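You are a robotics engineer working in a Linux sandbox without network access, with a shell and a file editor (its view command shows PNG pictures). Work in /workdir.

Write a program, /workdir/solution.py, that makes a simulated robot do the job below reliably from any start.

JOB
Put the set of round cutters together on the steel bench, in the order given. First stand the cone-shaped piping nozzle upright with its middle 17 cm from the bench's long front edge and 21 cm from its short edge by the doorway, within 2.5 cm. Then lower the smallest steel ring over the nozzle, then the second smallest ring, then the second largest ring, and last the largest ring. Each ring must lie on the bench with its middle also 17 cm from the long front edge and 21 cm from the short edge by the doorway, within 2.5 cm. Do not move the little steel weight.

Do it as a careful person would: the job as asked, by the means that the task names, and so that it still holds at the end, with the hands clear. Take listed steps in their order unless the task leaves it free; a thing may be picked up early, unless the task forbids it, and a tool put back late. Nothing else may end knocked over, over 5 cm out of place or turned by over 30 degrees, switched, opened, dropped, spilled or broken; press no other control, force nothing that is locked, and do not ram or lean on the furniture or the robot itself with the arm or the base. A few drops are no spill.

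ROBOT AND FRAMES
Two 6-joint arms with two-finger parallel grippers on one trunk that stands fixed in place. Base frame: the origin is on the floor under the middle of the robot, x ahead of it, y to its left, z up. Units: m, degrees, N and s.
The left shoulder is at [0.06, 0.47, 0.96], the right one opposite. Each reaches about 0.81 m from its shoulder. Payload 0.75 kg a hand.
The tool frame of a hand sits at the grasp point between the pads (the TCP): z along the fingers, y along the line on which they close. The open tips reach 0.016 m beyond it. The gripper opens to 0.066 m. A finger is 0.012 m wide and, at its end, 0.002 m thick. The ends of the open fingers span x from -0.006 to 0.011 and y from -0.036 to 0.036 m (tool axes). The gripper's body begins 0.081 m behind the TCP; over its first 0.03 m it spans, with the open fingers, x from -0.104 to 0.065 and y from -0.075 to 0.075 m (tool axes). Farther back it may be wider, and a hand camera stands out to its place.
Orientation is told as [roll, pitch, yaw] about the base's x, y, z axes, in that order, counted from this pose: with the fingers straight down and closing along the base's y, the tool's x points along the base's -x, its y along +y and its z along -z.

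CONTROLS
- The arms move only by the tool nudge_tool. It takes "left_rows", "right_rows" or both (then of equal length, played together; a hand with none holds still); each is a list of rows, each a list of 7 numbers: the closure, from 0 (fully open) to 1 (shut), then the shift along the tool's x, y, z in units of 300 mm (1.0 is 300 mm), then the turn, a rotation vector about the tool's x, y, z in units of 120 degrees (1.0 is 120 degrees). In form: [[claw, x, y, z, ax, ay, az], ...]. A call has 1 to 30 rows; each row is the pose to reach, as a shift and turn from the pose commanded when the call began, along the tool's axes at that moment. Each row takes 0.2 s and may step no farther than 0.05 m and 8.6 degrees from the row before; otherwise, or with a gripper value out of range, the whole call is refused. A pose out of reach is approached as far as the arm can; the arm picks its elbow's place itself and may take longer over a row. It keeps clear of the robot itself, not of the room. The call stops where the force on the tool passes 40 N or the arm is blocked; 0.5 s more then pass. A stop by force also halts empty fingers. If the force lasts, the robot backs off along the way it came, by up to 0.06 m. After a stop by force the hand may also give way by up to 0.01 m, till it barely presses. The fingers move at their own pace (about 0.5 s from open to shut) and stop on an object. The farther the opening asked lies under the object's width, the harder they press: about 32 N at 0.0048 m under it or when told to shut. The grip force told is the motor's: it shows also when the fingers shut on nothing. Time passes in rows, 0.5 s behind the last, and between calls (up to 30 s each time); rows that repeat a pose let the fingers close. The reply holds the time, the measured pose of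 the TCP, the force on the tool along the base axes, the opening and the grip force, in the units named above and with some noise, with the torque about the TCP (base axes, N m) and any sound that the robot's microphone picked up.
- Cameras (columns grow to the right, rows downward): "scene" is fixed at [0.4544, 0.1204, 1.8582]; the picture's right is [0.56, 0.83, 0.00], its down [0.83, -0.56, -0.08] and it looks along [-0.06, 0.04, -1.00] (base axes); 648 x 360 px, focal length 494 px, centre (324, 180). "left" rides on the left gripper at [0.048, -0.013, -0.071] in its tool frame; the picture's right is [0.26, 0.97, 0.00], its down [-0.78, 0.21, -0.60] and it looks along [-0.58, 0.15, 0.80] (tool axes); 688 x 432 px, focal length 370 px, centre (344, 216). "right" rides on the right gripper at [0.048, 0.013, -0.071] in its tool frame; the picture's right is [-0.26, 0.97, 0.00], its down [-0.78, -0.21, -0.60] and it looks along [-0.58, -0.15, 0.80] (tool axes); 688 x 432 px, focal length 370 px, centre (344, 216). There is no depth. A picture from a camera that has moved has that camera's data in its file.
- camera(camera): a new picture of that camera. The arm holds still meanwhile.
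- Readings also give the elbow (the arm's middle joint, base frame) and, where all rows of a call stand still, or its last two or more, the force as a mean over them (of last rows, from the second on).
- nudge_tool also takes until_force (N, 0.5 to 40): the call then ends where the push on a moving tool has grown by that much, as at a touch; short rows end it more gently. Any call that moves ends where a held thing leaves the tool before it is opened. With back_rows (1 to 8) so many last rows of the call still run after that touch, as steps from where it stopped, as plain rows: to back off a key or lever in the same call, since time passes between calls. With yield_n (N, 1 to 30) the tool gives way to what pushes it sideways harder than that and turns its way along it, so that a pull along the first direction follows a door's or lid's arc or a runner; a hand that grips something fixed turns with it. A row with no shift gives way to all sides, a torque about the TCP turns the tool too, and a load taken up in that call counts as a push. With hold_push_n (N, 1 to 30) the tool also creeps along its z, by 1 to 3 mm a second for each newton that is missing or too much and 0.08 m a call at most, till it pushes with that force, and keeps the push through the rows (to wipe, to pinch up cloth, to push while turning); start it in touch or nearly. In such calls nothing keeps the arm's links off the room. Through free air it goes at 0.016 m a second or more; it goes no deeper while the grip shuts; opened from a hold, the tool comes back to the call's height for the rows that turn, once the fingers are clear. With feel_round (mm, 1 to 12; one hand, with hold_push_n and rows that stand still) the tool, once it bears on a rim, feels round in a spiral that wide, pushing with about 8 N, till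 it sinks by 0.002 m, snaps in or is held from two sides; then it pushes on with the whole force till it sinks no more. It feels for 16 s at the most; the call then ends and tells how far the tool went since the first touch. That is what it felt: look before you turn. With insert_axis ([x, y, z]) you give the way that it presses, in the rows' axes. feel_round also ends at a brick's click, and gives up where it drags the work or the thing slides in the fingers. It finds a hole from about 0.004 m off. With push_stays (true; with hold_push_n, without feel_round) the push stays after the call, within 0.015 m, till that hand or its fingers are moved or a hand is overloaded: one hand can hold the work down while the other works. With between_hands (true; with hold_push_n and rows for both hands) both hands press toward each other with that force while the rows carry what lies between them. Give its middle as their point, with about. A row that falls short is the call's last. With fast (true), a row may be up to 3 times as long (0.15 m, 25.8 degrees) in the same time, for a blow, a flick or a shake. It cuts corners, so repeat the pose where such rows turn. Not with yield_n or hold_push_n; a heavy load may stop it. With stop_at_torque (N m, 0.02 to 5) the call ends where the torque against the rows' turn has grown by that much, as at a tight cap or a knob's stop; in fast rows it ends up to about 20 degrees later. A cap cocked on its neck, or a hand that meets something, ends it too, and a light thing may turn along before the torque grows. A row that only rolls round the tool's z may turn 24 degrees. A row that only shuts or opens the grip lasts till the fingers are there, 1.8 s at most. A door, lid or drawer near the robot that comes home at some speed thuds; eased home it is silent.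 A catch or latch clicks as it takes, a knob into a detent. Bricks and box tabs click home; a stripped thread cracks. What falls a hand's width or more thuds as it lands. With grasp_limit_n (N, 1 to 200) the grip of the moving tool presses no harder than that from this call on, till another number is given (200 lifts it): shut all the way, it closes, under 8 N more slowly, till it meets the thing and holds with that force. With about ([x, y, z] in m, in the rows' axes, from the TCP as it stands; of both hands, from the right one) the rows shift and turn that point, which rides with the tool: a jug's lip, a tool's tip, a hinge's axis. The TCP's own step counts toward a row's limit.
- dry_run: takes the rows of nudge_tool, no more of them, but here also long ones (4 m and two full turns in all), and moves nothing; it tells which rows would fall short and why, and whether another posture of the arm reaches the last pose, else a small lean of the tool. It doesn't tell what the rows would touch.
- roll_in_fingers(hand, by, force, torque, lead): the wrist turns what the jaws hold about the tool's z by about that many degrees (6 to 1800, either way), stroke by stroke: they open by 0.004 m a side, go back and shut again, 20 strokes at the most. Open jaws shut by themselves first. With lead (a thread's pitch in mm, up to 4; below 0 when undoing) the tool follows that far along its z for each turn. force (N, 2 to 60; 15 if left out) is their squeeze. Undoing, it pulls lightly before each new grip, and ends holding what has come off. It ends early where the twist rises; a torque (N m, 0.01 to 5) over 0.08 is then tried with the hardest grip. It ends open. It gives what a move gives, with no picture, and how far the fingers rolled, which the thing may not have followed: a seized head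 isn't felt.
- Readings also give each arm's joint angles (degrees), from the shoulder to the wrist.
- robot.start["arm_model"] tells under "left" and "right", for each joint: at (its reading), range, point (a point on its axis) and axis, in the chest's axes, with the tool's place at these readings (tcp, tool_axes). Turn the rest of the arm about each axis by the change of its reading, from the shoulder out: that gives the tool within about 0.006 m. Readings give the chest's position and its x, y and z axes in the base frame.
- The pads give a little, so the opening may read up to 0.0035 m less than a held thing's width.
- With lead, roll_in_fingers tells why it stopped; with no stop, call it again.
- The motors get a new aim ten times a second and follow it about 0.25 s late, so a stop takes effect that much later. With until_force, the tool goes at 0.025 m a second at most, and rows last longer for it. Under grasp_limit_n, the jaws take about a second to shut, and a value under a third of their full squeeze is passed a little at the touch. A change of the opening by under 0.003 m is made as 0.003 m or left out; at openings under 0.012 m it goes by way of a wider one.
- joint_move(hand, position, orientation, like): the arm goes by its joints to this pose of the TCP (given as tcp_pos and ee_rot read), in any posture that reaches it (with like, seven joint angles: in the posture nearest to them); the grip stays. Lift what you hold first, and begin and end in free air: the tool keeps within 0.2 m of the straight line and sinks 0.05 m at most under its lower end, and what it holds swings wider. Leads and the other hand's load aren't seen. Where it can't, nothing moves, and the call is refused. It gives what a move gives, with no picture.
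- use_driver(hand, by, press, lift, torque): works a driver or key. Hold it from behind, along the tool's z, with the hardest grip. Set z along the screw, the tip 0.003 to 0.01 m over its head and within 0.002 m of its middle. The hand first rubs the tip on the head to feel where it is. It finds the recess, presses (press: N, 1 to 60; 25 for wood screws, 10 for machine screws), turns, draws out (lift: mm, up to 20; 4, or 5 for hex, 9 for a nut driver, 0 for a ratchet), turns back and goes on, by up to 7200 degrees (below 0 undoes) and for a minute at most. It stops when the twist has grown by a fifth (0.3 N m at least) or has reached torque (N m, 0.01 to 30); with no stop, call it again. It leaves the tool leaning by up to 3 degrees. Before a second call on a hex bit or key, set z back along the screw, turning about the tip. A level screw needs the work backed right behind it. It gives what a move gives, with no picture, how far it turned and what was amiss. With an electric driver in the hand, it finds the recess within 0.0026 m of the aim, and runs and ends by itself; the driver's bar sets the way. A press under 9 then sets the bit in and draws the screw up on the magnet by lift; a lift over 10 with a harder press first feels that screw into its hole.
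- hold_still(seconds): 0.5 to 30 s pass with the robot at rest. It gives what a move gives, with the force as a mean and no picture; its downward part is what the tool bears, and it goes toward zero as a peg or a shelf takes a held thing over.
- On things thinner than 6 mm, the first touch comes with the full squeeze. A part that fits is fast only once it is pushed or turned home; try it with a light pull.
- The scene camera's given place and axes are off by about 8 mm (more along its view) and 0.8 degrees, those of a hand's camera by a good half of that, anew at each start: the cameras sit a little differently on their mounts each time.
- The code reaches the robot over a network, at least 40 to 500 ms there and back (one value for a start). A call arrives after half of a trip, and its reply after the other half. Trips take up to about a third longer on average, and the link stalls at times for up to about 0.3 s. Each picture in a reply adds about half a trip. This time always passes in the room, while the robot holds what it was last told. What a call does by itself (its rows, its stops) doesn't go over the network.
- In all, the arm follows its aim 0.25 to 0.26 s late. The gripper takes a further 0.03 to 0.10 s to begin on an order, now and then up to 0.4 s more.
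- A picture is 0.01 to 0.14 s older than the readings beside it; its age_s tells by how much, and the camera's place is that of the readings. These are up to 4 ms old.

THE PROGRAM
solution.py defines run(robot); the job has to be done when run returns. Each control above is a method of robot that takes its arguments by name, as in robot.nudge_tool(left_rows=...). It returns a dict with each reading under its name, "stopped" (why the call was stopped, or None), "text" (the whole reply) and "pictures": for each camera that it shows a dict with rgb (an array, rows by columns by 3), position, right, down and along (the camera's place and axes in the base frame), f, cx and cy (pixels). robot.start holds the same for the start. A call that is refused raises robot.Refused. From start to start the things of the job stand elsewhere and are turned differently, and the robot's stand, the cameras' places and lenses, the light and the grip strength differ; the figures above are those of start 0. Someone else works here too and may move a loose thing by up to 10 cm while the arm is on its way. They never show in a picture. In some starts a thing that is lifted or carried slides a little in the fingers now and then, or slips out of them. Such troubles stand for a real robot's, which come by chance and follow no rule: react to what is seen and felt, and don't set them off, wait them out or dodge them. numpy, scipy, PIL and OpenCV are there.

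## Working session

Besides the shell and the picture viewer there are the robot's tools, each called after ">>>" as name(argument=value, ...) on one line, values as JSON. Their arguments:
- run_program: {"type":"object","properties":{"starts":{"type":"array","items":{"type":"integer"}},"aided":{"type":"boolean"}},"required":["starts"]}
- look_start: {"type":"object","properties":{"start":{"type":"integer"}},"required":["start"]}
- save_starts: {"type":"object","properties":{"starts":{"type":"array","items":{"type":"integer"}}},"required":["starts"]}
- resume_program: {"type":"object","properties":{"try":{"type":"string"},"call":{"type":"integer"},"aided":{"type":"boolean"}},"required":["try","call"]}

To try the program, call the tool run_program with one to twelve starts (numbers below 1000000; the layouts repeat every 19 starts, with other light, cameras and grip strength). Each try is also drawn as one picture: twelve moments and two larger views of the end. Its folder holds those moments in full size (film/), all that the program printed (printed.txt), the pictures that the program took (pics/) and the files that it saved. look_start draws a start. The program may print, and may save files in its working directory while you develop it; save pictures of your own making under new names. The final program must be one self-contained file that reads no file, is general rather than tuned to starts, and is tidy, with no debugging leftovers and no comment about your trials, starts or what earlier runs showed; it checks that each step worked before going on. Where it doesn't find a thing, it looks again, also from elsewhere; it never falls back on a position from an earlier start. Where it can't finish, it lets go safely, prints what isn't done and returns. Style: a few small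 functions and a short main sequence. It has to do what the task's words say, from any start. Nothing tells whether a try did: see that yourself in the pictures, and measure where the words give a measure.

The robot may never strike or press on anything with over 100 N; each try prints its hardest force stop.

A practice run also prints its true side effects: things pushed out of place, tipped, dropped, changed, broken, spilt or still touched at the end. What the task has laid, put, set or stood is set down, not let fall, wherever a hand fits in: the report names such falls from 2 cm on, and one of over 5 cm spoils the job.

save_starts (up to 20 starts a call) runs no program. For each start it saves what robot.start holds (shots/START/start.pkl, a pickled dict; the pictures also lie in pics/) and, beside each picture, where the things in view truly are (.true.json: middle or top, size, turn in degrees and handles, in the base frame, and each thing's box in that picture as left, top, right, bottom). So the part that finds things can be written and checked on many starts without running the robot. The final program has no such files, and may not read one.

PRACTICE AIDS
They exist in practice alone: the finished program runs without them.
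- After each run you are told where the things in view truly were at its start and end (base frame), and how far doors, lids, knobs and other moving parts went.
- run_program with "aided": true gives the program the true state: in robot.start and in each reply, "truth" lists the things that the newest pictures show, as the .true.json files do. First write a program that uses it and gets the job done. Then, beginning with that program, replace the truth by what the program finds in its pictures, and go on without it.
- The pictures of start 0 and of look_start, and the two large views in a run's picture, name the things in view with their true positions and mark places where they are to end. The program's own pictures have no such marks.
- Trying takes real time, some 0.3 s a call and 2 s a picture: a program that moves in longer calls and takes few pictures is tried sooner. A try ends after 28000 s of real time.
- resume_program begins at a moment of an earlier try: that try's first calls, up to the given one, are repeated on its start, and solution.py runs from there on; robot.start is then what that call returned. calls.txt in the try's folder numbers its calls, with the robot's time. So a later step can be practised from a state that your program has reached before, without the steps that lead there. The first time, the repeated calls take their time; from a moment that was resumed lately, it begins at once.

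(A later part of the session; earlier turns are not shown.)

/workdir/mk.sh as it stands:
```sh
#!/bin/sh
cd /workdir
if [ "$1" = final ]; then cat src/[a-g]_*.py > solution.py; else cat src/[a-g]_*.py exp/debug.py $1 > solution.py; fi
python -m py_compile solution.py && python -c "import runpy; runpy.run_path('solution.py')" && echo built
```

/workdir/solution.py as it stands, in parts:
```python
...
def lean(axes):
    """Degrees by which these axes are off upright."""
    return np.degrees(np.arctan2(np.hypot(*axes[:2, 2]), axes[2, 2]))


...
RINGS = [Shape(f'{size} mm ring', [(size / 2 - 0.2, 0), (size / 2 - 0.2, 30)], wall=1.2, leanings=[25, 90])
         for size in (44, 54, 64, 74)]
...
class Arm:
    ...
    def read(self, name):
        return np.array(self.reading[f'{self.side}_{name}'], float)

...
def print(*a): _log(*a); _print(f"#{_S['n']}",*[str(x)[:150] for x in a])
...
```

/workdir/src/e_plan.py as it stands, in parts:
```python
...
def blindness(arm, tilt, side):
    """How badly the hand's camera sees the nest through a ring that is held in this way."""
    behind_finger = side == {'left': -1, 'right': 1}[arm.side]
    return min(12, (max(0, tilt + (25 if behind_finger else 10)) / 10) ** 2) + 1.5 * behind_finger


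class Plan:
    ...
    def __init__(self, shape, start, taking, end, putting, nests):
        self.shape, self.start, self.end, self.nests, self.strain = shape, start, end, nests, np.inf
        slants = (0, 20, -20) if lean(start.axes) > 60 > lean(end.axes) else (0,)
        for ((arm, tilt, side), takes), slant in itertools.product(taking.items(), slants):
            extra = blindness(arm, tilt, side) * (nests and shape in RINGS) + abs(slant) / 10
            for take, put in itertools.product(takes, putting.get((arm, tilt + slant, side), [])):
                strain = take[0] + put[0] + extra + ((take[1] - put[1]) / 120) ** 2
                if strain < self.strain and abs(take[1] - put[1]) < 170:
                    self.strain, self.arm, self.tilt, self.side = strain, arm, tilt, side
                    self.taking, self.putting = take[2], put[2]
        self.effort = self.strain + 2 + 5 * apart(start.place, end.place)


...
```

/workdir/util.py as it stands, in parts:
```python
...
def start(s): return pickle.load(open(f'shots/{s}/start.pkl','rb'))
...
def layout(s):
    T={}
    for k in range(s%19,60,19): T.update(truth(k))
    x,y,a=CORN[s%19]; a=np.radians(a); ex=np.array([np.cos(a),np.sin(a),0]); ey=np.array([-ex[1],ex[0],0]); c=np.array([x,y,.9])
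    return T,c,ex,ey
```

```bash
cd /workdir; sed -n '/DROPPED 44/,/THREAD 44/p' runs/035_start33/log.txt | cut -c1-170 | grep -v "follow_nest$\|seek$" | head -150
```

```text
DROPPED 44 mm ring [ 35.3 -16.6  57.9]
 #43 r let_go z110 err [-0.8  0.  -0.9] 0.2 F [17  2 -2] o61.6
 #45 r confirm z105 err [0.6 0.  0.4] 0.4 F [-2  0  3] o65.5
   pic6 44 mm ring sup 0.62 share 1.00 d [-74.    1.7   3.5] [ 0.   4.7 -0. ] lean 5 seek_at_nest
 #47 r confirm z144 err [-0.8 -0.2  4.4] 0.3 F [-9 -2 -7] o65.5
   pic7 44 mm ring sup 0.69 share 1.00 d [-76.2   0.4  11.4] [4.6 1.9 0. ] lean 5 seek_at_nest
Trouble: practice drop
 #50 r park z190 err [-2.1  0.2  2. ] 0.6 F [9 3 6] o65.5
SURVEY goal [513.5 -18. ] nest off [0.5 0. ] {'64': [424, -110], '74': [334, -68], '54': [438, -12], '44': [566, -120]} [[758, -42]] t 477 call 51
PLAN 44 mm  r -30/0 s8.6
    [ 566. -120.  900.] [514. -18.] offset [1.  8.5 2. ] twist [ 7.3 -0.6  0. ]
 #53 r inspect z110 err [-0.6 -0.7 -6.2] 0.8 F [-22  -1  -4] o65.5
   pic8 44 mm ring sup 0.41 share 1.00 d [-4.8  5.  -7.1] [1.5 1.6 0. ] lean 2 inspect
PLAN 44 mm  r -50/0 s11.5 lean 89>0
    [ 564.6 -106.5  918.4] [514. -18.] offset [1.  8.5 2. ] twist [ 7.3 -0.6  0. ]
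 #55 r inspect z87 err [-2.  -0.2 -1.2] 0.4 F [-16   1  -2] o65.5
   pic9 44 mm ring sup 0.71 share 1.00 d [-19.7   2.9 -12. ] [0.1 0.  2.9] lean 89 inspect
PLAN 44 mm  r -50/0 s13.6 lean 89>0
    [ 544.9 -103.5  906.4] [514. -18.] offset [1.  8.5 2. ] twist [ 7.3 -0.6  0. ]
 #57 r inspect z87 err [-0.3 -0.9  0.9] 0.3 F [-9  0  1] o65.5
   pic10 44 mm ring sup 0.67 share 1.00 d [-0.4 -1.8 -2.8] [-0.1  0.  -0.3] lean 89 inspect
 #60 r read_nest z110 err [-0.1  1.  -2. ] 0.5 F [-28  -4  -7] o65.5
   pic11 nozzle sup 0.70 share 1.00 d [-1.7 -5.4 -1.7] [-0.  -0.2 12.2] lean 0 read_nest
 #64 r take z50 err [-1.7 -1.  -1.2] 0.5 F [-17   1  -1] o61.6
 #65 r take z38 err [0.8 0.3 0.3] 0.4 F [-19   2   0] o61.6
   pic12 44 mm ring sup 0.68 share 1.00 d [3.8 1.2 1.2] [ 0.  -0.   0.2] lean 89 take
 #67 r take z16 err [ 0.5 -1.1  0.2] 0.4 F [-21   3  -2] o61.6
 #69 r take z57 err [ 0.1  0.2 -0.1] 0.3 F [-2  1 -8] o42.8
 #71 r bring_over z84 err [-1.4 -0.  -0.2] 0.2 F [ -1  -1 -10] o42.8
   pic13 44 mm ring sup 0.81 share 0.81 d [-0.2 -1.2 -0.9] [ 0.2  0.2 -0.1] lean 20 check
   pic13 44 mm ring sup 0.82 share 0.81 d [-0.2 -1.2 -1. ] [ 0.2  0.1 -0.1] lean 20 check
 #73 r bring_over z82 err [0.1 0.1 5.1] 0.5 F [-18  -4  -2] o42.8
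   pic14 44 mm ring sup 0.76 share 0.81 d [ 0.3  0.2 -0.3] [ 0.  -0.1 -0. ] lean 20 check
   pic14 44 mm ring sup 0.76 share 0.81 d [ 0.3  0.2 -0.3] [ 0.  -0.2 -0. ] lean 20 check
      foot [ 1.   0.2 18.6] askew 19.7 
      foot [ 1.   0.2 18.7] askew 19.7 
 #77 r put_away z37 err [-0.1 -1.7  1.4] 0.6 F [4 0 6] o42.8
 #78 r sink z33 err [-0.4  0.2 -1.4] 0.1 F [4 1 6] o42.8
 #79 r sink z27 err [-0.5 -0.2 -3. ] 0.2 F [5 0 5] o42.8
 #80 r sink z19 err [-0.5 -0.6 -0.3] 0.3 F [5 0 5] o42.8
 #81 r sink z14 err [-0.1 -0.5  2.9] 0.1 F [-5 -1  7] o42.8
 #82 r sink z12 err [2.  0.2 4.9] 0.8 F [ 3 -2 11] o42.8
 #84 r let_go z47 err [-0. -0.  3.] 0.5 F [21 -2 -1] o61.9
Trouble: the 44 mm ring has turned in the fingers
 #86 r park z190 err [-0.7 -0.   3.2] 0.8 F [9 2 6] o65.9
SURVEY goal [513.5 -18. ] nest off [0.5 0. ] {'64': [424, -110], '74': [334, -68], '54': [438, -12], '44': [946, -282]} [[758, -42]] t 983 call 87
PLAN 44 mm  r -30/0 s7.1
    [ 548.8 -113.3  900. ] [514. -18.] offset [-0.7  3.1  0.3] twist [ 7.3 -0.6  0. ]
 #89 r inspect z108 err [-1.1 -0.6 -4.5] 0.8 F [-20  -2  -4] o65.9
   pic15 44 mm ring sup 0.37 share 1.00 d [20.9  3.  -6. ] [ 2.6 -3.1  0. ] lean 4 inspect
PLAN 44 mm  r -50/0 s10.5 lean 91>0
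    [ 569.3 -101.9  922.8] [514. -18.] offset [-0.7  3.1  0.3] twist [ 7.3 -0.6  0. ]
 #91 r inspect z85 err [-1.8 -0.6  0.8] 0.4 F [-17   1  -1] o65.9
   pic16 44 mm ring sup 0.72 share 1.00 d [-21.    2.6 -15. ] [-1.8  0.5  2.5] lean 89 inspect
PLAN 44 mm  r -50/0 s11.7 lean 89>0
    [548.3 -99.3 907.7] [514. -18.] offset [-0.7  3.1  0.3] twist [ 7.3 -0.6  0. ]
 #93 r inspect z85 err [0.7 0.3 0.7] 0.2 F [-5 -1  2] o65.9
   pic17 44 mm ring sup 0.66 share 1.00 d [ 1.  -2.  -2.4] [-0.2  0.1 -0.2] lean 89 inspect
 #95 r read_nest z108 err [ 0.   1.6 -1.5] 0.4 F [-30  -5  -7] o65.9
   pic18 nozzle sup 0.68 share 1.00 d [ 0.3  0.2 -0.8] [-0.  -0.2 12.3] lean 0 read_nest
 #99 r take z50 err [-2.3 -0.2  0.1] 0.5 F [-17   1  -1] o61.9
 #100 r take z38 err [ 0.8  0.5 -0.8] 0.3 F [-19   2  -1] o61.9
   pic19 44 mm ring sup 0.70 share 1.00 d [3.6 0.6 0.7] [ 0.1 -0.   0.1] lean 89 take
 #102 r take z16 err [-0.7 -0.8 -1.3] 0.3 F [-19   1  -1] o61.9
 #104 r take z55 err [-0.3  0.1  1. ] 0.4 F [ 0  0 -9] o42.8
 #106 r bring_over z83 err [-1.2  0.3  2.8] 0.4 F [19  3  0] o42.8
   pic20 44 mm ring sup 0.82 share 0.79 d [-0.9 -1.9 -1.5] [ 0.5 -0.  -0.2] lean 20 check
   pic20 44 mm ring sup 0.82 share 0.79 d [-0.9 -1.9 -1.5] [ 0.5  0.  -0.2] lean 20 check
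 #108 r bring_over z81 err [0.2 0.6 2.8] 0.4 F [-16  -3  -3] o42.8
   pic21 44 mm ring sup 0.73 share 0.81 d [ 0.2  0.  -0.3] [-0.  -0.1  0. ] lean 20 check
   pic21 44 mm ring sup 0.73 share 0.81 d [ 0.2  0.  -0.3] [-0.  -0.1  0. ] lean 20 check
      foot [ 1.1  0.5 16.1] askew 19.6 
      foot [ 1.1  0.5 16.2] askew 19.6 
 #112 r put_away z35 err [-0.5 -2.5  1.5] 0.4 F [ 4 -2  5] o42.8
 #113 r sink z31 err [-0.7  0.4 -1.6] 0.2 F [ 0 -1  5] o42.8
 #114 r sink z25 err [-0.6  0.3 -1.4] 0.2 F [ 4 -1  5] o42.8
 #115 r sink z18 err [-0.8 -0.6 -2.1] 0.3 F [-2  0  5] o42.8
 #116 r sink z11 err [ 0.8 -0.1  4. ] 0.2 F [ 2 -2  7] o42.8
 #118 r let_go z50 err [ 0.5 -0.3  2.2] 0.2 F [21 -3 -2] o61.9
Trouble: the 44 mm ring has turned in the fingers
 #120 r park z190 err [-1.2 -0.5  2.4] 1.0 F [10  2  6] o65.9
SURVEY goal [513.5 -18. ] nest off [ 0.5 -2. ] {'64': [424, -110], '74': [334, -68], '54': [438, -12], '44': [572, -126]} [[758, -42], [322, -328]] t 1504 call 121
PLAN 44 mm  r -30/0 s7.6
    [ 572. -126.  900.] [514. -20.] offset [-0.4  3.3 -0.6] twist [ 7.3 -0.6  0. ]
 #123 r inspect z107 err [-1.1 -0.1 -5.8] 0.5 F [-21  -2  -6] o65.9
   pic22 44 mm ring sup 0.39 share 1.00 d [ -5.6  11.8 -15.7] [ 2.2 -0.1  0. ] lean 2 inspect
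PLAN 44 mm  r -40/0 s11.1 lean 92>0
    [ 571.9 -106.8  923.3] [514. -20.] offset [-0.4  3.3 -0.6] twist [ 7.3 -0.6  0. ]
 #126 r inspect z84 err [-2.5 -1.2 -0.1] 0.3 F [-15   2   0] o65.9
   pic23 44 mm ring sup 0.69 share 0.85 d [-28.5  10.5 -15.9] [-2.   0.5  4.7] lean 90 inspect
PLAN 44 mm  r -40/0 s22.9 lean 90>0
    [543.4 -96.3 907.4] [514. -20.] offset [-0.4  3.3 -0.6] twist [ 7.3 -0.6  0. ]
 #128 r inspect z84 err [-1.5 -1.5 -1.4] 0.4 F [-14   3  -1] o65.9
   pic24 44 mm ring sup 0.71 share 0.94 d [ 1.2 -0.4 -1.1] [-0.2  0.1  0.2] lean 90 inspect
 #131 r read_nest z103 err [-0.2  0.9 -0.4] 0.4 F [5 2 6] o65.9
   pic25 nozzle sup 0.69 share 1.00 d [0.7 5.  2.1] [ 0.4 -0.1 12.7] lean 0 read_nest
 #135 r take z43 err [-2.3 -0.2 -0.2] 0.4 F [-15   1   2] o61.9
 #136 r take z34 err [ 0.3 -0.1 -0. ] 0.4 F [-15   0   2] o61.9
   pic26 44 mm ring sup 0.67 share 1.00 d [4.9 0.7 1.2] [ 0.5 -0.1  0. ] lean 90 take
 #138 r take z16 err [ 0.7 -0.3 -1.7] 0.7 F [-19   2   0] o61.9
 #140 r take z54 err [-0.1  0.5  3.1] 0.1 F [-1  0 -9] o41.0
 #142 r bring_over z84 err [-1.1  0.8 -4.7] 0.8 F [-27  -7  -6] o41.0
   pic27 44 mm ring sup 0.71 share 0.77 d [-1.7 -1.8 -1.2] [ 0.7 -1.1  0. ] lean 0 check
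   pic27 44 mm ring sup 0.71 share 0.77 d [-1.7 -1.8 -1.3] [ 0.7 -1.1  0. ] lean 0 check
 #144 r bring_over z82 err [-2.2  0.4  6. ] 1.2 F [ 0 -1  3] o41.0
   pic28 44 mm ring sup 0.67 share 0.75 d [-0.1  0.  -1.1] [-0.3  0.2 -0. ] lean 1 check
   pic28 44 mm ring sup 0.67 share 0.75 d [-0.1  0.  -1.1] [-0.2  0.2 -0. ] lean 1 check
      foot [ 4.   4.4 18.3] askew 1.4 
      foot [ 4.   4.4 18.3] askew 1.4 
 #146 r sink z83 err [-1.2  0.5  2.6] 0.7 F [-9 -3 -8] o41.0
 #147 r sink z81 err [-0.7 -0.1  5.3] 0.3 F [-10  -2   0] o41.0
   pic29 44 mm ring sup 0.69 share 0.77 d [0.2 0.  1. ] [ 0.2 -0.3  0. ] lean 1 check
   pic29 44 mm ring sup 0.69 share 0.77 d [0.2 0.  1. ] [ 0.2 -0.3  0. ] lean 1 check
      foot [-3.6 -6.2 15.9] askew 0.9 
      foot [-3.6 -6.2 15.9] askew 0.9 
 #149 r sink z81 err [-2.3  0.3 -2.8] 0.5 F [-11  -3   0] o41.0
 #150 r sink z74 err [ 0.6  0.2 -7.5] 0.6 F [-5 -2  2] o41.0
 #151 r sink z61 err [1.  0.7 3.4] 0.5 F [30  6 -1] o41.0
THREAD 44 False [ 0.3  1.4 -6.1]
```

```bash
cd /workdir; sed -n '/DROPPED 64/,$p' runs/035_start36/log.txt | cut -c1-170 | grep -v "follow_nest$" | head -150
```

```text
DROPPED 64 mm ring [-50.5 -56.7  35.9]
 #203 l let_go z118 err [-0.7  1.   0.3] 0.2 F [ 1  1 -8] o14.1
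Trouble: practice drop
 #206 l park z190 err [-1.  -0.1  2.1] 1.1 F [10 -1  5] o66.0
SURVEY goal [521.9 136.4] nest off [-1.9 -4.4] {'64': [476, 80], '74': [376, 34]} [[650, 342]] t 1798 call 207
PLAN 64 mm  l -25/1 s1.8
    [476.  80. 900.] [520. 132.] offset [ 3.1  7.6 -5.5] twist [ 0.5 -4.   0. ]
 #208 l inspect z104 err [-0.7  1.2 -3.4] 0.8 F [-1  1  4] o66.0
   pic40 64 mm ring sup 0.88 share 1.00 d [-1.5 -3.8  2.8] [-0.8  0.4 -0. ] lean 1 inspect
 #210 l read_nest z106 err [-0.3  1.2  0.9] 0.5 F [-2  0  4] o66.0
   pic41 Nest54 sup 0.86 share 1.00 d [-0.5 -1.1 -0.6] [-0.   0.1  0. ] lean 0 read_nest
   pic41 Nest44 sup 0.87 share 1.00 d [-0.7  0.8  0.5] [-0.  0. -0.] lean 0 read_nest
   pic41 nozzle sup 0.74 share 1.00 d [ 0.2  0.8 -0.2] [-0.   0.   0.2] lean 0 read_nest
 #213 l take z73 err [-0.7  1.1  0.8] 0.2 F [0 1 4] o27.9
 #214 l take z59 err [-1.3  0.3 -2.2] 0.5 F [-18   0  -2] o27.9
   pic42 64 mm ring sup 0.77 share 0.53 d [-0.4  0.5 -0.3] [ 0.1 -0.1 -0. ] lean 0 take
 #216 l take z32 err [ 0.2 -0.4  0.1] 0.2 F [-16   0   0] o27.9
   STOP in move stopped in row 5 (left hand): the held thing left the tool; the commanded pose is now the measured one [-4.1  2.5 -1.8]
 #220 l let_go z117 err [-0.7 -0.7 -4.1] 0.7 F [ 1  0 -8] o14.1
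Trouble: the left arm stopped in row 5 (left hand): the held thing left the tool; the commanded pose is now the measured one
 #222 l park z190 err [-2.5  1.   2.1] 1.4 F [ 9 -1  6] o65.7
   joint_move left None [5.7, -32.4, 0.0, 114.4, 0.3, 99.4, -0.4]
SURVEY goal [521.9 136.4] nest off [-1.9 -4.4] {'64': [468, 80], '74': [376, 34]} [[652, 342]] t 1918 call 224
PLAN 64 mm  l -35/1 s2.7
    [468.  80. 900.] [520. 132.] offset [ 1.7  4.  -3.4] twist [ 1.4 -3.8  0. ]
 #225 l inspect z102 err [-0.2  0.5 -3.7] 0.3 F [1 0 6] o65.7
   pic43 64 mm ring sup 0.80 share 1.00 d [-1.4 -3.   3.8] [-1. -0. -0.] lean 1 inspect
 #227 l read_nest z106 err [-0.3  0.4  0.9] 0.1 F [-13  -1  -2] o65.7
   pic44 Nest54 sup 0.91 share 1.00 d [ 0.9 -0.6 -4.1] [-1.2  0.1  0. ] lean 1 read_nest
   pic44 Nest44 sup 0.80 share 1.00 d [-0.6  0.7  0.1] [ 0.  0. -0.] lean 1 read_nest
   pic44 nozzle sup 0.68 share 1.00 d [ 0.2  0.5 -0.1] [ 0.  -0.  -1.1] lean 1 read_nest
 #230 l take z69 err [0.  0.5 0. ] 0.3 F [3 3 6] o27.9
 #231 l take z57 err [-0.5  0.5 -0.6] 0.2 F [-2  0  3] o27.9
   pic45 64 mm ring sup 0.74 share 0.62 d [-0.6 -1.3  0.4] [-0.3 -0.1  0. ] lean 0 take
 #233 l take z33 err [-1.5 -0.4 -0.8] 0.4 F [-16  -1   0] o27.9
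 #235 l take z73 err [-0.4 -0.3 -0.9] 0.4 F [ 1  1 -9] o4.5
 #236 l bring_over z88 err [-0.8  1.1 -0.6] 0.2 F [ 1  1 -9] o4.5
   pic46 64 mm ring sup 0.68 share 0.41 d [-3.2  3.1  1.8] [-0.1 -3.2 -0. ] lean 4 check
   pic46 64 mm ring sup 0.70 share 0.40 d [-2.9  3.1  1. ] [-1.3 -3.1 -0. ] lean 4 check
 #238 l bring_over z83 err [-0.7  0.3 -0.7] 0.4 F [-17  -3  -4] o4.5
   pic47 64 mm ring sup 0.83 share 0.41 d [ 0.  -0.3  0.1] [-0.4  0.1 -0. ] lean 2 check
   pic47 64 mm ring sup 0.83 share 0.41 d [ 0.  -0.3  0.1] [-0.3  0.1 -0. ] lean 2 check
      foot [-0.5 -0.8 24.5] askew 1.7 TRUE [-1.  0. 25.] ERR [-0.  -0.7 -0.6] tilt 2
      foot [-0.5 -0.7 24.5] askew 1.7 TRUE [-1.  0. 25.] ERR [ 0.  -0.6 -0.5] tilt 2
 #240 l sink z78 err [ 0.6  1.1 -0.5] 0.3 F [2 2 6] o4.5
 #241 l sink z72 err [-0.4 -0.1 -0.1] 0.2 F [5 1 5] o4.5
 #242 l sink z67 err [0.1 0.2 0.9] 0.2 F [-1  1  4] o4.5
   pic48 64 mm ring sup 0.58 share 0.38 d [-0.3 -0.2 -0.7] [-0.1  0.3 -0. ] lean 2 check
   pic48 64 mm ring sup 0.60 share 0.39 d [-1.3  1.   0.5] [-1.3 -1.8 -0. ] lean 4 check
      foot [ 0.3 -0.1  9.6] askew 1.7 TRUE [ 0.  0. 10.] ERR [-0.2 -0.1 -0.4] tilt 2
      foot [ 0.3 -0.1  9.7] askew 1.7 TRUE [ 0.  0. 10.] ERR [-0.3 -0.1 -0.3] tilt 2
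 #244 l sink z63 err [-0.3 -0.4 -0.3] 0.2 F [4 1 6] o4.5
 #245 l sink z58 err [0.4 0.  0.8] 0.4 F [3 1 6] o4.5
 #246 l sink z54 err [-0.1 -0.  -0.3] 0.2 F [ 3 -1  6] o4.5
 #247 l sink z48 err [-0.   0.1 -1.3] 0.2 F [ 4 -1  6] o4.5
 #248 l sink z42 err [-0.2  0.1 -1. ] 0.2 F [2 1 6] o4.5
   pic49 64 mm ring sup 0.68 share 0.24 d [-3.5 -0.  -5.7] [-5.7  2.3 -0.3] lean 6 thread
THREAD 64 True [  0.    0.1 -16.9]
 #251 l let_go z81 err [ 0.3 -0.3  3.6] 0.5 F [18  0 -1] o14.7
 #253 l confirm z102 err [-1.7  1.1  0.8] 0.2 F [-16  -1  -2] o65.7
   pic50 Nest64 sup 0.94 share 1.00 d [-1.6  0.7 -0.1] [-0.5  0.1 -0. ] lean 0 seek_at_nest
 #255 l park z190 err [-1.6  0.1  2.6] 0.8 F [ 9 -1  7] o65.7
SURVEY goal [521.9 136.4] nest off [-3.9 -4.4] {'74': [376, 34]} [[650, 342]] t 2128 call 256
PLAN 74 mm  l -20/1 s0.9
    [376.  34. 900.] [518. 132.] offset [ 1.2  2.1 -4.3] twist [ 2.1 -3.1  0. ]
 #258 l inspect z105 err [ 1.2  0.5 -2.8] 0.3 F [ 3 -1  6] o65.7
   pic51 74 mm ring sup 0.86 share 0.95 d [ 3.1 11.3 -0.5] [ 2.  -0.5 -0. ] lean 2 inspect
 #260 l read_nest z105 err [-0.7 -0.8 -1.3] 0.2 F [-6  0  2] o65.7
   pic52 Nest64 sup 0.82 share 1.00 d [-0.3 -3.6 -1.7] [0.1 0.  0. ] lean 0 read_nest
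   pic52 Nest54 sup 0.78 share 1.00 d [ 0.6 -0.5  0.2] [0. 0. 0.] lean 0 read_nest
   pic52 Nest44 sup 0.76 share 1.00 d [-0.4  1.4  0.2] [0. 0. 0.] lean 0 read_nest
   pic52 nozzle sup 0.73 share 1.00 d [ 0.9  0.9 -0.1] [-0.   0.   1.6] lean 0 read_nest
 #263 l take z73 err [ 0.9 -0.   1.3] 0.4 F [ 3 -1  7] o27.9
 #264 l take z59 err [ 0.2 -1.1 -1.3] 0.2 F [-3  0  4] o27.9
   pic53 74 mm ring sup 0.71 share 0.45 d [ 0.8  2.6 -0. ] [ 0.2 -0.2  0. ] lean 0 take
 #266 l take z30 err [ 0.1  0.5 -2.4] 0.1 F [-4  0  2] o27.9
 #268 l take z67 err [-0.6 -0.2 -2.4] 0.2 F [ 0 -1 -9] o1.8
 #269 l bring_over z82 err [ 0.1 -0.8 -1.3] 0.3 F [ 7  1 -6] o1.8
   pic54 74 mm ring sup 0.65 share 0.32 d [-4.6  1.1  0.5] [ 0.2 -0.7 -0. ] lean 1 check
   pic54 74 mm ring sup 0.64 share 0.32 d [-4.7  1.1  0.5] [ 0.2 -0.7 -0. ] lean 1 check
 #271 l bring_over z81 err [-0.7 -0.5 -1.4] 0.2 F [-26   0  -6] o1.8
   pic55 74 mm ring sup 0.78 share 0.32 d [ 0.8 -0.6 -2.5] [-0.5 -2.4 -0. ] lean 3 check
   pic55 74 mm ring sup 0.78 share 0.32 d [ 0.9 -0.6 -2.6] [-0.5 -2.5 -0. ] lean 3 check
      foot [-0.4 -2.2 19.1] askew 3.0 TRUE [-1. -2. 20.] ERR [-0.2 -0.2 -0.9] tilt 3
      foot [-0.8 -2.4 19.7] askew 3.0 TRUE [-1. -2. 20.] ERR [-0.6 -0.4 -0.3] tilt 3
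 #273 l sink z75 err [ 0.6 -0.   2.1] 0.5 F [-11   0  -2] o1.8
 #274 l sink z72 err [-0.1 -0.1 -4.8] 0.6 F [-17   0  -3] o1.8
   pic56 74 mm ring sup 0.78 share 0.32 d [ 0.1  0.4 -0.2] [-0.3  0.2 -0. ] lean 1 check
   pic56 74 mm ring sup 0.78 share 0.32 d [ 0.1  0.3 -0.1] [-0.3  0.2 -0. ] lean 1 check
      foot [-0.2  0.4  6.5] askew 1.4 TRUE [0. 0. 6.] ERR [-0.5  0.3  0.5] tilt 1
      foot [-0.3  0.5  6.5] askew 1.4 TRUE [0. 0. 6.] ERR [-0.6  0.5  0.5] tilt 1
 #276 l sink z62 err [0.2 0.8 0.1] 0.2 F [28 -1  3] o1.8
 #277 l sink z57 err [-0.3  0.4  3.9] 0.4 F [26  0  5] o1.8
THREAD 74 False [0.2 0.4 0.7]
 #278 l lower_over z86 err [-0.9 -0.1 -1.9] 0.2 F [-29   3  -9] o1.8
   pic57 74 mm ring sup 0.75 share 0.32 d [0.1 0.1 0. ] [ 0.4 -0.   0. ] lean 2 check
   pic57 74 mm ring sup 0.75 share 0.32 d [0.1 0.1 0. ] [ 0.4 -0.1  0. ] lean 2 check
      foot [-0.8  1.  24. ] askew 2.2 TRUE [-1.  1. 23.] ERR [-0.2 -0.2  1. ] tilt 1
      foot [-0.6  0.6 24.6] askew 2.2 TRUE [-1.  1. 23.] ERR [-0.  -0.6  1.6] tilt 1
 #280 l sink z79 err [ 0.4 -0.9 -2.5] 0.3 F [ 5 -1  7] o1.8
 #281 l sink z72 err [-0.1 -0.4 -4. ] 0.6 F [33 -2  4] o1.8
   pic58 74 mm ring sup 0.80 share 0.32 d [ 0.2 -0.2 -0. ] [-0.3 -0.2 -0. ] lean 1 check
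   pic58 74 mm ring sup 0.79 share 0.32 d [ 0.2 -0.2  0. ] [-0.3 -0.2 -0. ] lean 1 check
      foot [-0.5 -0.6  8.6] askew 1.5 TRUE [-1.  0.  7.] ERR [ 0.3 -0.8  1.6] tilt 1
      foot [-0.5 -0.3  8.4] askew 1.5 TRUE [-1.  0.  7.] ERR [ 0.3 -0.5  1.4] tilt 1
 #283 l sink z63 err [0.1 0.  0. ] 0.5 F [32 -1  4] o1.8
 #284 l sink z58 err [-0.2 -0.3 -1.2] 0.1 F [7 0 5] o1.8
 #285 l sink z52 err [-0.2  0.4 -0.9] 0.4 F [2 0 6] o1.8
 #286 l sink z46 err [-0.1 -0.1 -2.2] 0.3 F [-2 -1  4] o1.8
   pic59 74 mm ring sup 0.67 share 0.22 d [ 0.3  0.  -0.3] [ 0.  -0.2  0. ] lean 2 thread
THREAD 74 True [ -0.3  -0.1 -15.9]
 #289 l let_go z89 err [-0.8 -0.   0.3] 0.3 F [ 9 -1 -4] o13.8
 #291 l confirm z103 err [-0.8 -0.7  0.4] 0.2 F [ 1 -1  5] o65.4
   pic60 Nest74 sup 0.82 share 1.00 d [-0.6 -0.9  0.9] [ 0.   0.1 -0. ] lean 0 seek_at_nest
 #294 l park z190 err [-1.9 -0.4  2.2] 1.0 F [10 -2  5] o65.4
SURVEY goal [521.9 136.4] nest off [-3.9 -8.4] {} [[650, 342]] t 2385 call 295
 #297 l read_nest z103 err [-0.1 -0.6 -4.6] 0.2 F [4 0 6] o65.4
   pic61 Nest74 sup 0.89 share 1.00 d [-0.1  2.4  3.3] [-0.  -0.3 -0. ] lean 0 read_nest
   pic61 Nest64 sup 0.94 share 1.00 d [0.6 1.5 0. ] [-0. -0. -0.] lean 0 read_nest
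   pic61 Nest54 sup 0.92 share 1.00 d [0.2 0.5 0.2] [-0.  0. -0.] lean 0 read_nest
   pic61 Nest44 sup 0.88 share 1.00 d [0.1 1.3 0.4] [-0.  0. -0.] lean 0 read_nest
   pic61 nozzle sup 0.65 share 1.00 d [ 0.9  0.5 -0.2] [-0.   0.   4.2] lean 0 read_nest
 #300 l park z190 err [-3.1  0.3  2.4] 0.7 F [ 9 -1  5] o65.4
Done.
real 2450 pics 62
```

```bash
cd /workdir; python - <<'E'
p='src/e_plan.py'; s=open(p).read()
old=s[s.index("        slants = (0, 20, -20)"):s.index("            for take, put in itertools.product(takes")]
print(old)
new='''        threads = nests and shape in RINGS
        slants = (0, 20, -20) if lean(start.axes) > 60 > lean(end.axes) and not threads else (0,)
        for ((arm, tilt, side), takes), slant in itertools.product(taking.items(), slants):
            extra = blindness(arm, tilt, side) * threads + abs(slant) / 10
'''
s=s.replace(old,new); open(p,'w').write(s)
E
./mk.sh final; awk 'length>132' solution.py | wc -l; grep -n "#" solution.py | cut -c1-170; python -m pyflakes solution.py 2>&1 | head
```

```text
        slants = (0, 20, -20) if lean(start.axes) > 60 > lean(end.axes) else (0,)
        for ((arm, tilt, side), takes), slant in itertools.product(taking.items(), slants):
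            extra = blindness(arm, tilt, side) * (nests and shape in RINGS) + abs(slant) / 10

built
1
14:PATIENCE = 12  # rounds without progress before the job is given up
15:LEVEL = 12  # degrees of lean up to which a thing seems to stand level
105:# ---------------------------------------------------------------- shapes
235:# ---------------------------------------------------------------- seeing
376:# ---------------------------------------------------------------- the arms
400:    # Degrees that a joint rests beyond its command after rising and after falling: at no reach, and more per metre.
409:        # What the pictures tell of the readings' errors: the hand's twist, the camera's seat, the offset from the scene picture.
560:# ---------------------------------------------------------------- the bench from above
762:# ---------------------------------------------------------------- planning
887:# ---------------------------------------------------------------- looking with the hand
889:# How far off a guess may be: metres level and upward, and degrees of lean.
993:# ---------------------------------------------------------------- handling
998:    LIGHT, FIRM = 7, 200  # newtons of grip; a hard squeeze can shoot the cone out of the fingers
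1128:# ---------------------------------------------------------------- the job
python3.13: No module named pyflakes
```

>>> run_program(starts=[60,61,62,63,64,65,66,67,68,69,70,71])

```text
start 60: the program ran to its end; ended at 387 s after 201 calls; force stops 0; side effects: none; picture: runs/036_start60/film.png
truly, at the start (base frame, m): star piping nozzle middle [0.513, 0.388, 0.921], turned 108.0 degrees; pastry ring middle [0.491, 0.152, 0.915], turned -164.0 degrees; pastry ring middle [0.379, 0.154, 0.915], turned 38.0 degrees; pastry ring middle [0.448, 0.076, 0.915], turned -45.0 degrees; pastry ring middle [0.349, 0.046, 0.915], turned 46.0 degrees; test weight middle [0.631, 0.359, 0.913], turned -45.0 degrees
truly, at the end (base frame, m): star piping nozzle middle [0.452, 0.2, 0.921], turned 95.0 degrees; pastry ring middle [0.451, 0.2, 0.915], turned 144.0 degrees; pastry ring middle [0.451, 0.2, 0.915], turned 18.0 degrees; pastry ring middle [0.452, 0.201, 0.915], turned -17.0 degrees; pastry ring middle [0.453, 0.202, 0.915], turned 45.0 degrees; test weight middle [0.631, 0.359, 0.913], turned -45.0 degrees
Trouble: the cameras differ on the place of the nozzle; looking again
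Trouble: the nozzle is no longer where it was
Done.

start 61: the program ran to its end; ended at 492 s after 237 calls; force stops 0; side effects: none; picture: runs/036_start61/film.png
truly, at the start (base frame, m): star piping nozzle middle [0.58, 0.024, 0.921], turned 97.0 degrees; pastry ring middle [0.633, -0.154, 0.915], turned -129.0 degrees; pastry ring middle [0.37, -0.057, 0.915], turned -90.0 degrees; pastry ring middle [0.37, -0.177, 0.915], turned -90.0 degrees; pastry ring middle [0.305, -0.117, 0.915], turned -90.0 degrees; bench scraper middle [0.431, -0.283, 0.911], turned -100.0 degrees; dome bonbon mould middle [0.44, -0.487, 0.912], turned -180.0 degrees; mixing bowl middle [0.64, -0.337, 0.938], turned -180.0 degrees
truly, at the end (base frame, m): star piping nozzle middle [0.463, -0.069, 0.921], turned 57.0 degrees; pastry ring middle [0.462, -0.069, 0.915], turned -174.0 degrees; pastry ring middle [0.462, -0.068, 0.915], turned -101.0 degrees; pastry ring middle [0.462, -0.067, 0.915], turned -44.0 degrees; pastry ring middle [0.461, -0.068, 0.915], turned -112.0 degrees; dome bonbon mould middle [0.44, -0.487, 0.912], turned -180.0 degrees; bench scraper middle [0.431, -0.283, 0.911], turned -100.0 degrees; rubber spatula middle [0.507, -0.636, 0.906], turned -176.0 degrees; turner middle [0.53, -0.632, 1.266], turned 90.0 degrees; mixing bowl middle [0.64, -0.337, 0.938], turned -180.0 degrees
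Trouble: the 44 mm ring is no longer where it was
Done.

start 62: the program ran to its end; ended at 524 s after 249 calls; force stops 0; side effects: none; picture: runs/036_start62/film.png
truly, at the start (base frame, m): star piping nozzle middle [0.685, 0.11, 0.921], turned 120.0 degrees; main bench top [1.146, 0.156, 0.9], turned -45.0 degrees; pastry ring middle [0.636, -0.023, 0.915], turned 1.0 degrees; pastry ring middle [0.484, -0.066, 0.915], turned 164.0 degrees; pastry ring middle [0.528, -0.146, 0.915], turned -45.0 degrees; pastry ring middle [0.44, -0.15, 0.915], turned -45.0 degrees; bench scraper middle [0.646, -0.178, 0.911], turned -55.0 degrees
truly, at the end (base frame, m): star piping nozzle middle [0.592, -0.074, 0.921], turned 114.0 degrees; main bench top [1.146, 0.156, 0.9], turned -45.0 degrees; pastry ring middle [0.594, -0.075, 0.915], turned 64.0 degrees; pastry ring middle [0.595, -0.076, 0.915], turned 138.0 degrees; pastry ring middle [0.597, -0.077, 0.915], turned -78.0 degrees; pastry ring middle [0.597, -0.078, 0.915], turned -42.0 degrees
Done.

start 63: the program ran to its end; ended at 648 s after 282 calls; force stops 0; side effects: none; picture: runs/036_start63/film.png
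truly, at the start (base frame, m): star piping nozzle middle [0.594, 0.023, 0.921], turned -39.0 degrees; pastry ring middle [0.522, -0.103, 0.915], turned 144.0 degrees; pastry ring middle [0.434, -0.031, 0.915], turned 10.0 degrees; pastry ring middle [0.42, -0.124, 0.915], turned -90.0 degrees; pastry ring middle [0.355, -0.064, 0.915], turned -90.0 degrees; bench scraper middle [0.481, -0.23, 0.911], turned -100.0 degrees; dome bonbon mould middle [0.49, -0.434, 0.912], turned 180.0 degrees; mixing bowl middle [0.69, -0.284, 0.938], turned 180.0 degrees
truly, at the end (base frame, m): star piping nozzle middle [0.504, -0.028, 0.921], turned -66.0 degrees; pastry ring middle [0.509, -0.028, 0.915], turned 130.0 degrees; pastry ring middle [0.51, -0.029, 0.915], turned 17.0 degrees; pastry ring middle [0.511, -0.03, 0.915], turned -127.0 degrees; pastry ring middle [0.513, -0.031, 0.915], turned -92.0 degrees; dome bonbon mould middle [0.49, -0.434, 0.912], turned 180.0 degrees; bench scraper middle [0.481, -0.23, 0.911], turned -100.0 degrees; rubber spatula middle [0.557, -0.583, 0.906], turned -176.0 degrees; turner middle [0.58, -0.583, 1.266], turned 90.0 degrees
Trouble: the cameras differ on the place of the nozzle; looking again
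Done.

start 64: the program ran to its end; ended at 407 s after 185 calls; force stops 0; side effects: none; picture: runs/036_start64/film.png
truly, at the start (base frame, m): star piping nozzle middle [0.586, 0.319, 0.921], turned 99.0 degrees; pastry ring middle [0.513, 0.107, 0.915], turned 97.0 degrees; pastry ring middle [0.354, 0.099, 0.915], turned -45.0 degrees; pastry ring middle [0.438, 0.014, 0.915], turned -45.0 degrees; pastry ring middle [0.35, 0.011, 0.915], turned -45.0 degrees; bench scraper middle [0.556, -0.018, 0.911], turned -55.0 degrees
truly, at the end (base frame, m): star piping nozzle middle [0.46, 0.14, 0.921], turned 87.0 degrees; pastry ring middle [0.464, 0.141, 0.915], turned 96.0 degrees; pastry ring middle [0.466, 0.141, 0.915], turned -45.0 degrees; pastry ring middle [0.466, 0.141, 0.915], turned -13.0 degrees; pastry ring middle [0.466, 0.141, 0.915], turned -33.0 degrees
Done.

start 65: the program ran to its end; ended at 343 s after 174 calls; force stops 0; side effects: none; picture: runs/036_start65/film.png
truly, at the start (base frame, m): star piping nozzle middle [0.459, 0.291, 0.921], turned 55.0 degrees; pastry ring middle [0.582, 0.24, 0.915], turned -3.0 degrees; pastry ring middle [0.344, 0.18, 0.915], turned -45.0 degrees; pastry ring middle [0.429, 0.095, 0.915], turned -45.0 degrees; pastry ring middle [0.34, 0.091, 0.915], turned -45.0 degrees; test weight middle [0.612, 0.378, 0.913], turned -45.0 degrees; bench scraper middle [0.546, 0.063, 0.911], turned -55.0 degrees
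truly, at the end (base frame, m): star piping nozzle middle [0.479, 0.165, 0.921], turned 57.0 degrees; pastry ring middle [0.48, 0.165, 0.915], turned -33.0 degrees; pastry ring middle [0.48, 0.167, 0.915], turned -65.0 degrees; pastry ring middle [0.481, 0.168, 0.915], turned -38.0 degrees; pastry ring middle [0.481, 0.169, 0.915], turned -38.0 degrees; test weight middle [0.612, 0.378, 0.913], turned -45.0 degrees
Done.

start 66: the program ran to its end; ended at 319 s after 167 calls; force stops 0; side effects: none; picture: runs/036_start66/film.png
truly, at the start (base frame, m): star piping nozzle middle [0.535, -0.154, 0.921], turned 167.0 degrees; main bench top [0.97, -0.45, 0.9], turned -90.0 degrees; pastry ring middle [0.594, -0.215, 0.915], turned 175.0 degrees; pastry ring middle [0.339, -0.135, 0.915], turned 174.0 degrees; pastry ring middle [0.32, -0.237, 0.915], turned -90.0 degrees; pastry ring middle [0.231, -0.17, 0.915], turned -84.0 degrees; bench scraper middle [0.381, -0.343, 0.911], turned -100.0 degrees; dome bonbon mould middle [0.39, -0.547, 0.912], turned 180.0 degrees; mixing bowl middle [0.59, -0.397, 0.938], turned 180.0 degrees; turner middle [0.48, -0.783, 1.266], turned 90.0 degrees; rubber spatula middle [0.457, -0.696, 0.906], turned -176.0 degrees
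truly, at the end (base frame, m): star piping nozzle middle [0.417, -0.23, 0.921], turned 167.0 degrees; pastry ring middle [0.418, -0.229, 0.915], turned -168.0 degrees; pastry ring middle [0.417, -0.229, 0.915], turned 165.0 degrees; pastry ring middle [0.417, -0.23, 0.915], turned -78.0 degrees; pastry ring middle [0.417, -0.23, 0.915], turned -93.0 degrees; bench scraper middle [0.381, -0.343, 0.911], turned -100.0 degrees; dome bonbon mould middle [0.39, -0.547, 0.912], turned 180.0 degrees; rubber spatula middle [0.457, -0.696, 0.906], turned -176.0 degrees; mixing bowl middle [0.59, -0.397, 0.938], turned 180.0 degrees
Done.

start 67: the program ran to its end; ended at 509 s after 217 calls; force stops 0; side effects: none; picture: runs/036_start67/film.png
truly, at the start (base frame, m): star piping nozzle middle [0.588, 0.328, 0.921], turned -178.0 degrees; pastry ring middle [0.61, 0.091, 0.915], turned 56.0 degrees; pastry ring middle [0.482, 0.077, 0.915], turned 51.0 degrees; pastry ring middle [0.53, -0.007, 0.915], turned -45.0 degrees; pastry ring middle [0.442, -0.011, 0.915], turned -45.0 degrees; bench scraper middle [0.648, -0.039, 0.911], turned -55.0 degrees
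truly, at the end (base frame, m): star piping nozzle middle [0.516, 0.129, 0.921], turned 159.0 degrees; pastry ring middle [0.514, 0.128, 0.915], turned 16.0 degrees; pastry ring middle [0.514, 0.128, 0.915], turned 21.0 degrees; pastry ring middle [0.513, 0.128, 0.915], turned -45.0 degrees; pastry ring middle [0.512, 0.127, 0.915], turned -44.0 degrees
Trouble: the left arm stopped in row 5 (left hand): the held thing left the tool; the commanded pose is now the measured one
Done.

start 68: the program ran to its end; ended at 397 s after 190 calls; force stops 0; side effects: none; picture: runs/036_start68/film.png
truly, at the start (base frame, m): star piping nozzle middle [0.52, 0.252, 0.921], turned 101.0 degrees; pastry ring middle [0.652, 0.185, 0.915], turned -91.0 degrees; pastry ring middle [0.445, 0.106, 0.915], turned -128.0 degrees; pastry ring middle [0.502, 0.021, 0.915], turned -45.0 degrees; pastry ring middle [0.399, 0.0, 0.915], turned 142.0 degrees; bench scraper middle [0.62, -0.011, 0.911], turned -55.0 degrees
truly, at the end (base frame, m): star piping nozzle middle [0.554, 0.093, 0.921], turned 90.0 degrees; pastry ring middle [0.557, 0.093, 0.915], turned -121.0 degrees; pastry ring middle [0.558, 0.093, 0.915], turned -130.0 degrees; pastry ring middle [0.559, 0.093, 0.915], turned -34.0 degrees; pastry ring middle [0.558, 0.093, 0.915], turned 148.0 degrees
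Done.

start 69: the program ran to its end; ended at 437 s after 189 calls; force stops 0; side effects: none; picture: runs/036_start69/film.png
truly, at the start (base frame, m): star piping nozzle middle [0.525, 0.229, 0.921], turned -152.0 degrees; main bench top [1.039, 0.403, 0.9], turned -45.0 degrees; pastry ring middle [0.607, 0.177, 0.915], turned -43.0 degrees; pastry ring middle [0.409, 0.146, 0.915], turned 66.0 degrees; pastry ring middle [0.489, 0.035, 0.915], turned -45.0 degrees; pastry ring middle [0.4, 0.031, 0.915], turned -45.0 degrees; bench scraper middle [0.607, 0.003, 0.911], turned -55.0 degrees
truly, at the end (base frame, m): star piping nozzle middle [0.487, 0.171, 0.921], turned -151.0 degrees; main bench top [1.039, 0.403, 0.9], turned -45.0 degrees; pastry ring middle [0.487, 0.171, 0.915], turned -7.0 degrees; pastry ring middle [0.487, 0.171, 0.915], turned 45.0 degrees; pastry ring middle [0.485, 0.171, 0.915], turned -26.0 degrees; pastry ring middle [0.484, 0.171, 0.915], turned -27.0 degrees
Trouble: the 44 mm ring is no longer where it was
Done.

start 70: the program ran to its end; ended at 401 s after 196 calls; force stops 0; side effects: none; picture: runs/036_start70/film.png
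truly, at the start (base frame, m): star piping nozzle middle [0.468, -0.152, 0.921], turned -109.0 degrees; pastry ring middle [0.483, -0.268, 0.915], turned -27.0 degrees; pastry ring middle [0.338, -0.189, 0.915], turned -106.0 degrees; pastry ring middle [0.32, -0.291, 0.915], turned -90.0 degrees; pastry ring middle [0.255, -0.231, 0.915], turned -90.0 degrees; bench scraper middle [0.381, -0.397, 0.911], turned -100.0 degrees; dome bonbon mould middle [0.39, -0.601, 0.912], turned 180.0 degrees
truly, at the end (base frame, m): star piping nozzle middle [0.405, -0.265, 0.921], turned -109.0 degrees; pastry ring middle [0.406, -0.264, 0.915], turned -56.0 degrees; pastry ring middle [0.407, -0.264, 0.915], turned -105.0 degrees; pastry ring middle [0.408, -0.264, 0.915], turned -93.0 degrees; pastry ring middle [0.408, -0.265, 0.915], turned -110.0 degrees; bench scraper middle [0.381, -0.397, 0.911], turned -100.0 degrees; dome bonbon mould middle [0.39, -0.601, 0.912], turned 180.0 degrees; mixing bowl middle [0.59, -0.451, 0.938], turned 180.0 degrees; rubber spatula middle [0.457, -0.75, 0.906], turned -176.0 degrees
Trouble: the 54 mm ring is no longer where it was
Trouble: the right arm stopped in row 6 (right hand): the held thing left the tool; the commanded pose is now the measured one
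Done.

start 71: the program ran to its end; ended at 1051 s after 260 calls; force stops 0; side effects: none; picture: runs/036_start71/film.png
truly, at the start (base frame, m): star piping nozzle middle [0.693, 0.102, 0.921], turned 112.0 degrees; main bench top [1.07, -0.25, 0.9], turned -90.0 degrees; pastry ring middle [0.662, -0.124, 0.915], turned -73.0 degrees; pastry ring middle [0.437, -0.015, 0.915], turned -164.0 degrees; pastry ring middle [0.42, -0.11, 0.915], turned -90.0 degrees; pastry ring middle [0.33, -0.067, 0.915], turned 5.0 degrees; bench scraper middle [0.481, -0.216, 0.911], turned -100.0 degrees; dome bonbon mould middle [0.49, -0.42, 0.912], turned 180.0 degrees; mixing bowl middle [0.69, -0.27, 0.938], turned 180.0 degrees
truly, at the end (base frame, m): main bench top [1.07, -0.25, 0.9], turned -90.0 degrees; pastry ring middle [0.521, -0.033, 0.915], turned -85.0 degrees; pastry ring middle [0.52, -0.033, 0.915], turned -157.0 degrees; pastry ring middle [0.521, -0.034, 0.915], turned -85.0 degrees; pastry ring middle [0.523, -0.033, 0.915], turned -13.0 degrees; pastry brush middle [0.38, -0.583, 1.325], turned 90.0 degrees; dome bonbon mould middle [0.49, -0.42, 0.912], turned 180.0 degrees; bench scraper middle [0.481, -0.216, 0.911], turned -100.0 degrees; rubber spatula middle [0.557, -0.569, 0.906], turned -176.0 degrees; turner middle [0.58, -0.583, 1.266], turned 90.0 degrees
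Trouble: the 64 mm ring is not where it seemed to be
Trouble: the 64 mm ring is not where it seemed to be
Trouble: the 64 mm ring is not where it seemed to be
Trouble: the 64 mm ring is not where it seemed to be
Trouble: the 64 mm ring is not where it seemed to be
Trouble: the 64 mm ring is not where it seemed to be
Trouble: the 64 mm ring is not where it seemed to be
Trouble: the 64 mm ring is not where it seemed to be
Trouble: the 54 mm ring is not in its place
Trouble: the 74 mm ring is out of reach
Done.
```

```bash
cd /workdir; cmp solution.py runs/036_start71/solution.py && echo same; ls runs/036_start71 runs/036_start71/pics | head -150 | tr '\n' ' '; echo; cat > meas.py <<'E'
import sys,re
from util import *
# usage: meas.py < pasted "start: x y x y ..." lines
for line in sys.stdin:
    s,*v=line.split(); s=int(s); v=np.array(v,float).reshape(-1,2)
    T,c,ex,ey=layout(s); g=(c+.17*ex+.21*ey)[:2]
    print(s,'goal',g.round(3),'mm off',(np.linalg.norm(v-g,axis=1)*1000).round().astype(int))
E
python meas.py <<'E'
60 .452 .2 .451 .2 .451 .2 .452 .201 .453 .202
61 .463 -.069 .462 -.069 .462 -.068 .462 -.067 .461 -.068
62 .592 -.074 .594 -.075 .595 -.076 .597 -.077 .597 -.078
63 .504 -.028 .509 -.028 .51 -.029 .511 -.03 .513 -.031
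64 .46 .14 .464 .141 .466 .141 .466 .141 .466 .141
65 .479 .165 .48 .165 .48 .167 .481 .168 .481 .169
66 .417 -.23 .418 -.229 .417 -.229 .417 -.23 .417 -.23
67 .516 .129 .514 .128 .514 .128 .513 .128 .512 .127
68 .554 .093 .557 .093 .558 .093 .559 .093 .558 .093
69 .487 .171 .487 .171 .487 .171 .485 .171 .484 .171
70 .405 -.265 .406 -.264 .407 -.264 .408 -.264 .408 -.265
71 .521 -.033 .52 -.033 .521 -.034 .523 -.033
E
```

```text
same
runs/036_start71: calls.txt film film.png pics printed.txt solution.py  runs/036_start71/pics: 000_left.json 000_left.png 000_right.json 000_right.png 000_scene.json 000_scene.png 003_scene.json 003_scene.png 006_left.json 006_left.png 011_left.json 011_left.png 018_left.json 018_left.png 031_scene.json 031_scene.png 035_right.json 035_right.png 038_right.json 038_right.png 043_right.json 043_right.png 052_right.json 052_right.png 054_right.json 054_right.png 055_right.json 055_right.png 062_right.json 062_right.png 070_right.json 070_right.png 074_scene.json 074_scene.png 077_left.json 077_left.png 079_left.json 079_left.png 084_left.json 084_left.png 089_left.json 089_left.png 092_left.json 092_left.png 096_left.json 096_left.png 103_left.json 103_left.png 112_left.json 112_left.png 115_scene.json 115_scene.png 118_right.json 118_right.png 121_left.json 121_left.png 124_left.json 124_left.png 128_scene.json 128_scene.png 131_left.json 131_left.png 133_left.json 133_left.png 136_scene.json 136_scene.png 138_right.json 138_right.png 142_right.json 142_right.png 144_right.json 144_right.png 147_scene.json 147_scene.png 149_right.json 149_right.png 152_right.json 152_right.png 154_scene.json 154_scene.png 156_right.json 156_right.png 159_right.json 159_right.png 164_right.json 164_right.png 166_right.json 166_right.png 170_scene.json 170_scene.png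 174_right.json 174_right.png 176_right.json 176_right.png 179_scene.json 179_scene.png 181_right.json 181_right.png 184_right.json 184_right.png 186_right.json 186_right.png 188_right.json 188_right.png 191_scene.json 191_scene.png 193_right.json 193_right.png 195_right.json 195_right.png 198_right.json 198_right.png 201_right.json 201_right.png 203_right.json 203_right.png 207_scene.json 207_scene.png 209_right.json 209_right.png 212_right.json 212_right.png 214_right.json 214_right.png 216_right.json 216_right.png 218_right.json 218_right.png 220_scene.json 220_scene.png 222_right.json 222_right.png 224_scene.json 224_scene.png 226_right.json 226_right.png 228_right.json 228_right.png 232_right.json 232_right.png 237_right.json 
60 goal [0.446 0.204] mm off [8 7 7 7 8]
61 goal [ 0.46 -0.07] mm off [3 2 3 4 2]
62 goal [ 0.587 -0.078] mm off [ 6  8  8 10 10]
63 goal [ 0.51 -0.02] mm off [10  8  9 10 11]
64 goal [0.446 0.134] mm off [15 19 21 21 21]
65 goal [0.481 0.169] mm off [5 4 2 1 0]
66 goal [ 0.41 -0.22] mm off [12 12 11 12 12]
67 goal [0.517 0.134] mm off [5 7 7 7 9]
68 goal [0.552 0.099] mm off [ 7  8  9 10  9]
69 goal [0.481 0.169] mm off [7 7 7 5 4]
70 goal [ 0.41 -0.27] mm off [7 7 7 6 5]
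71 goal [ 0.51 -0.02] mm off [17 16 18 18]
```

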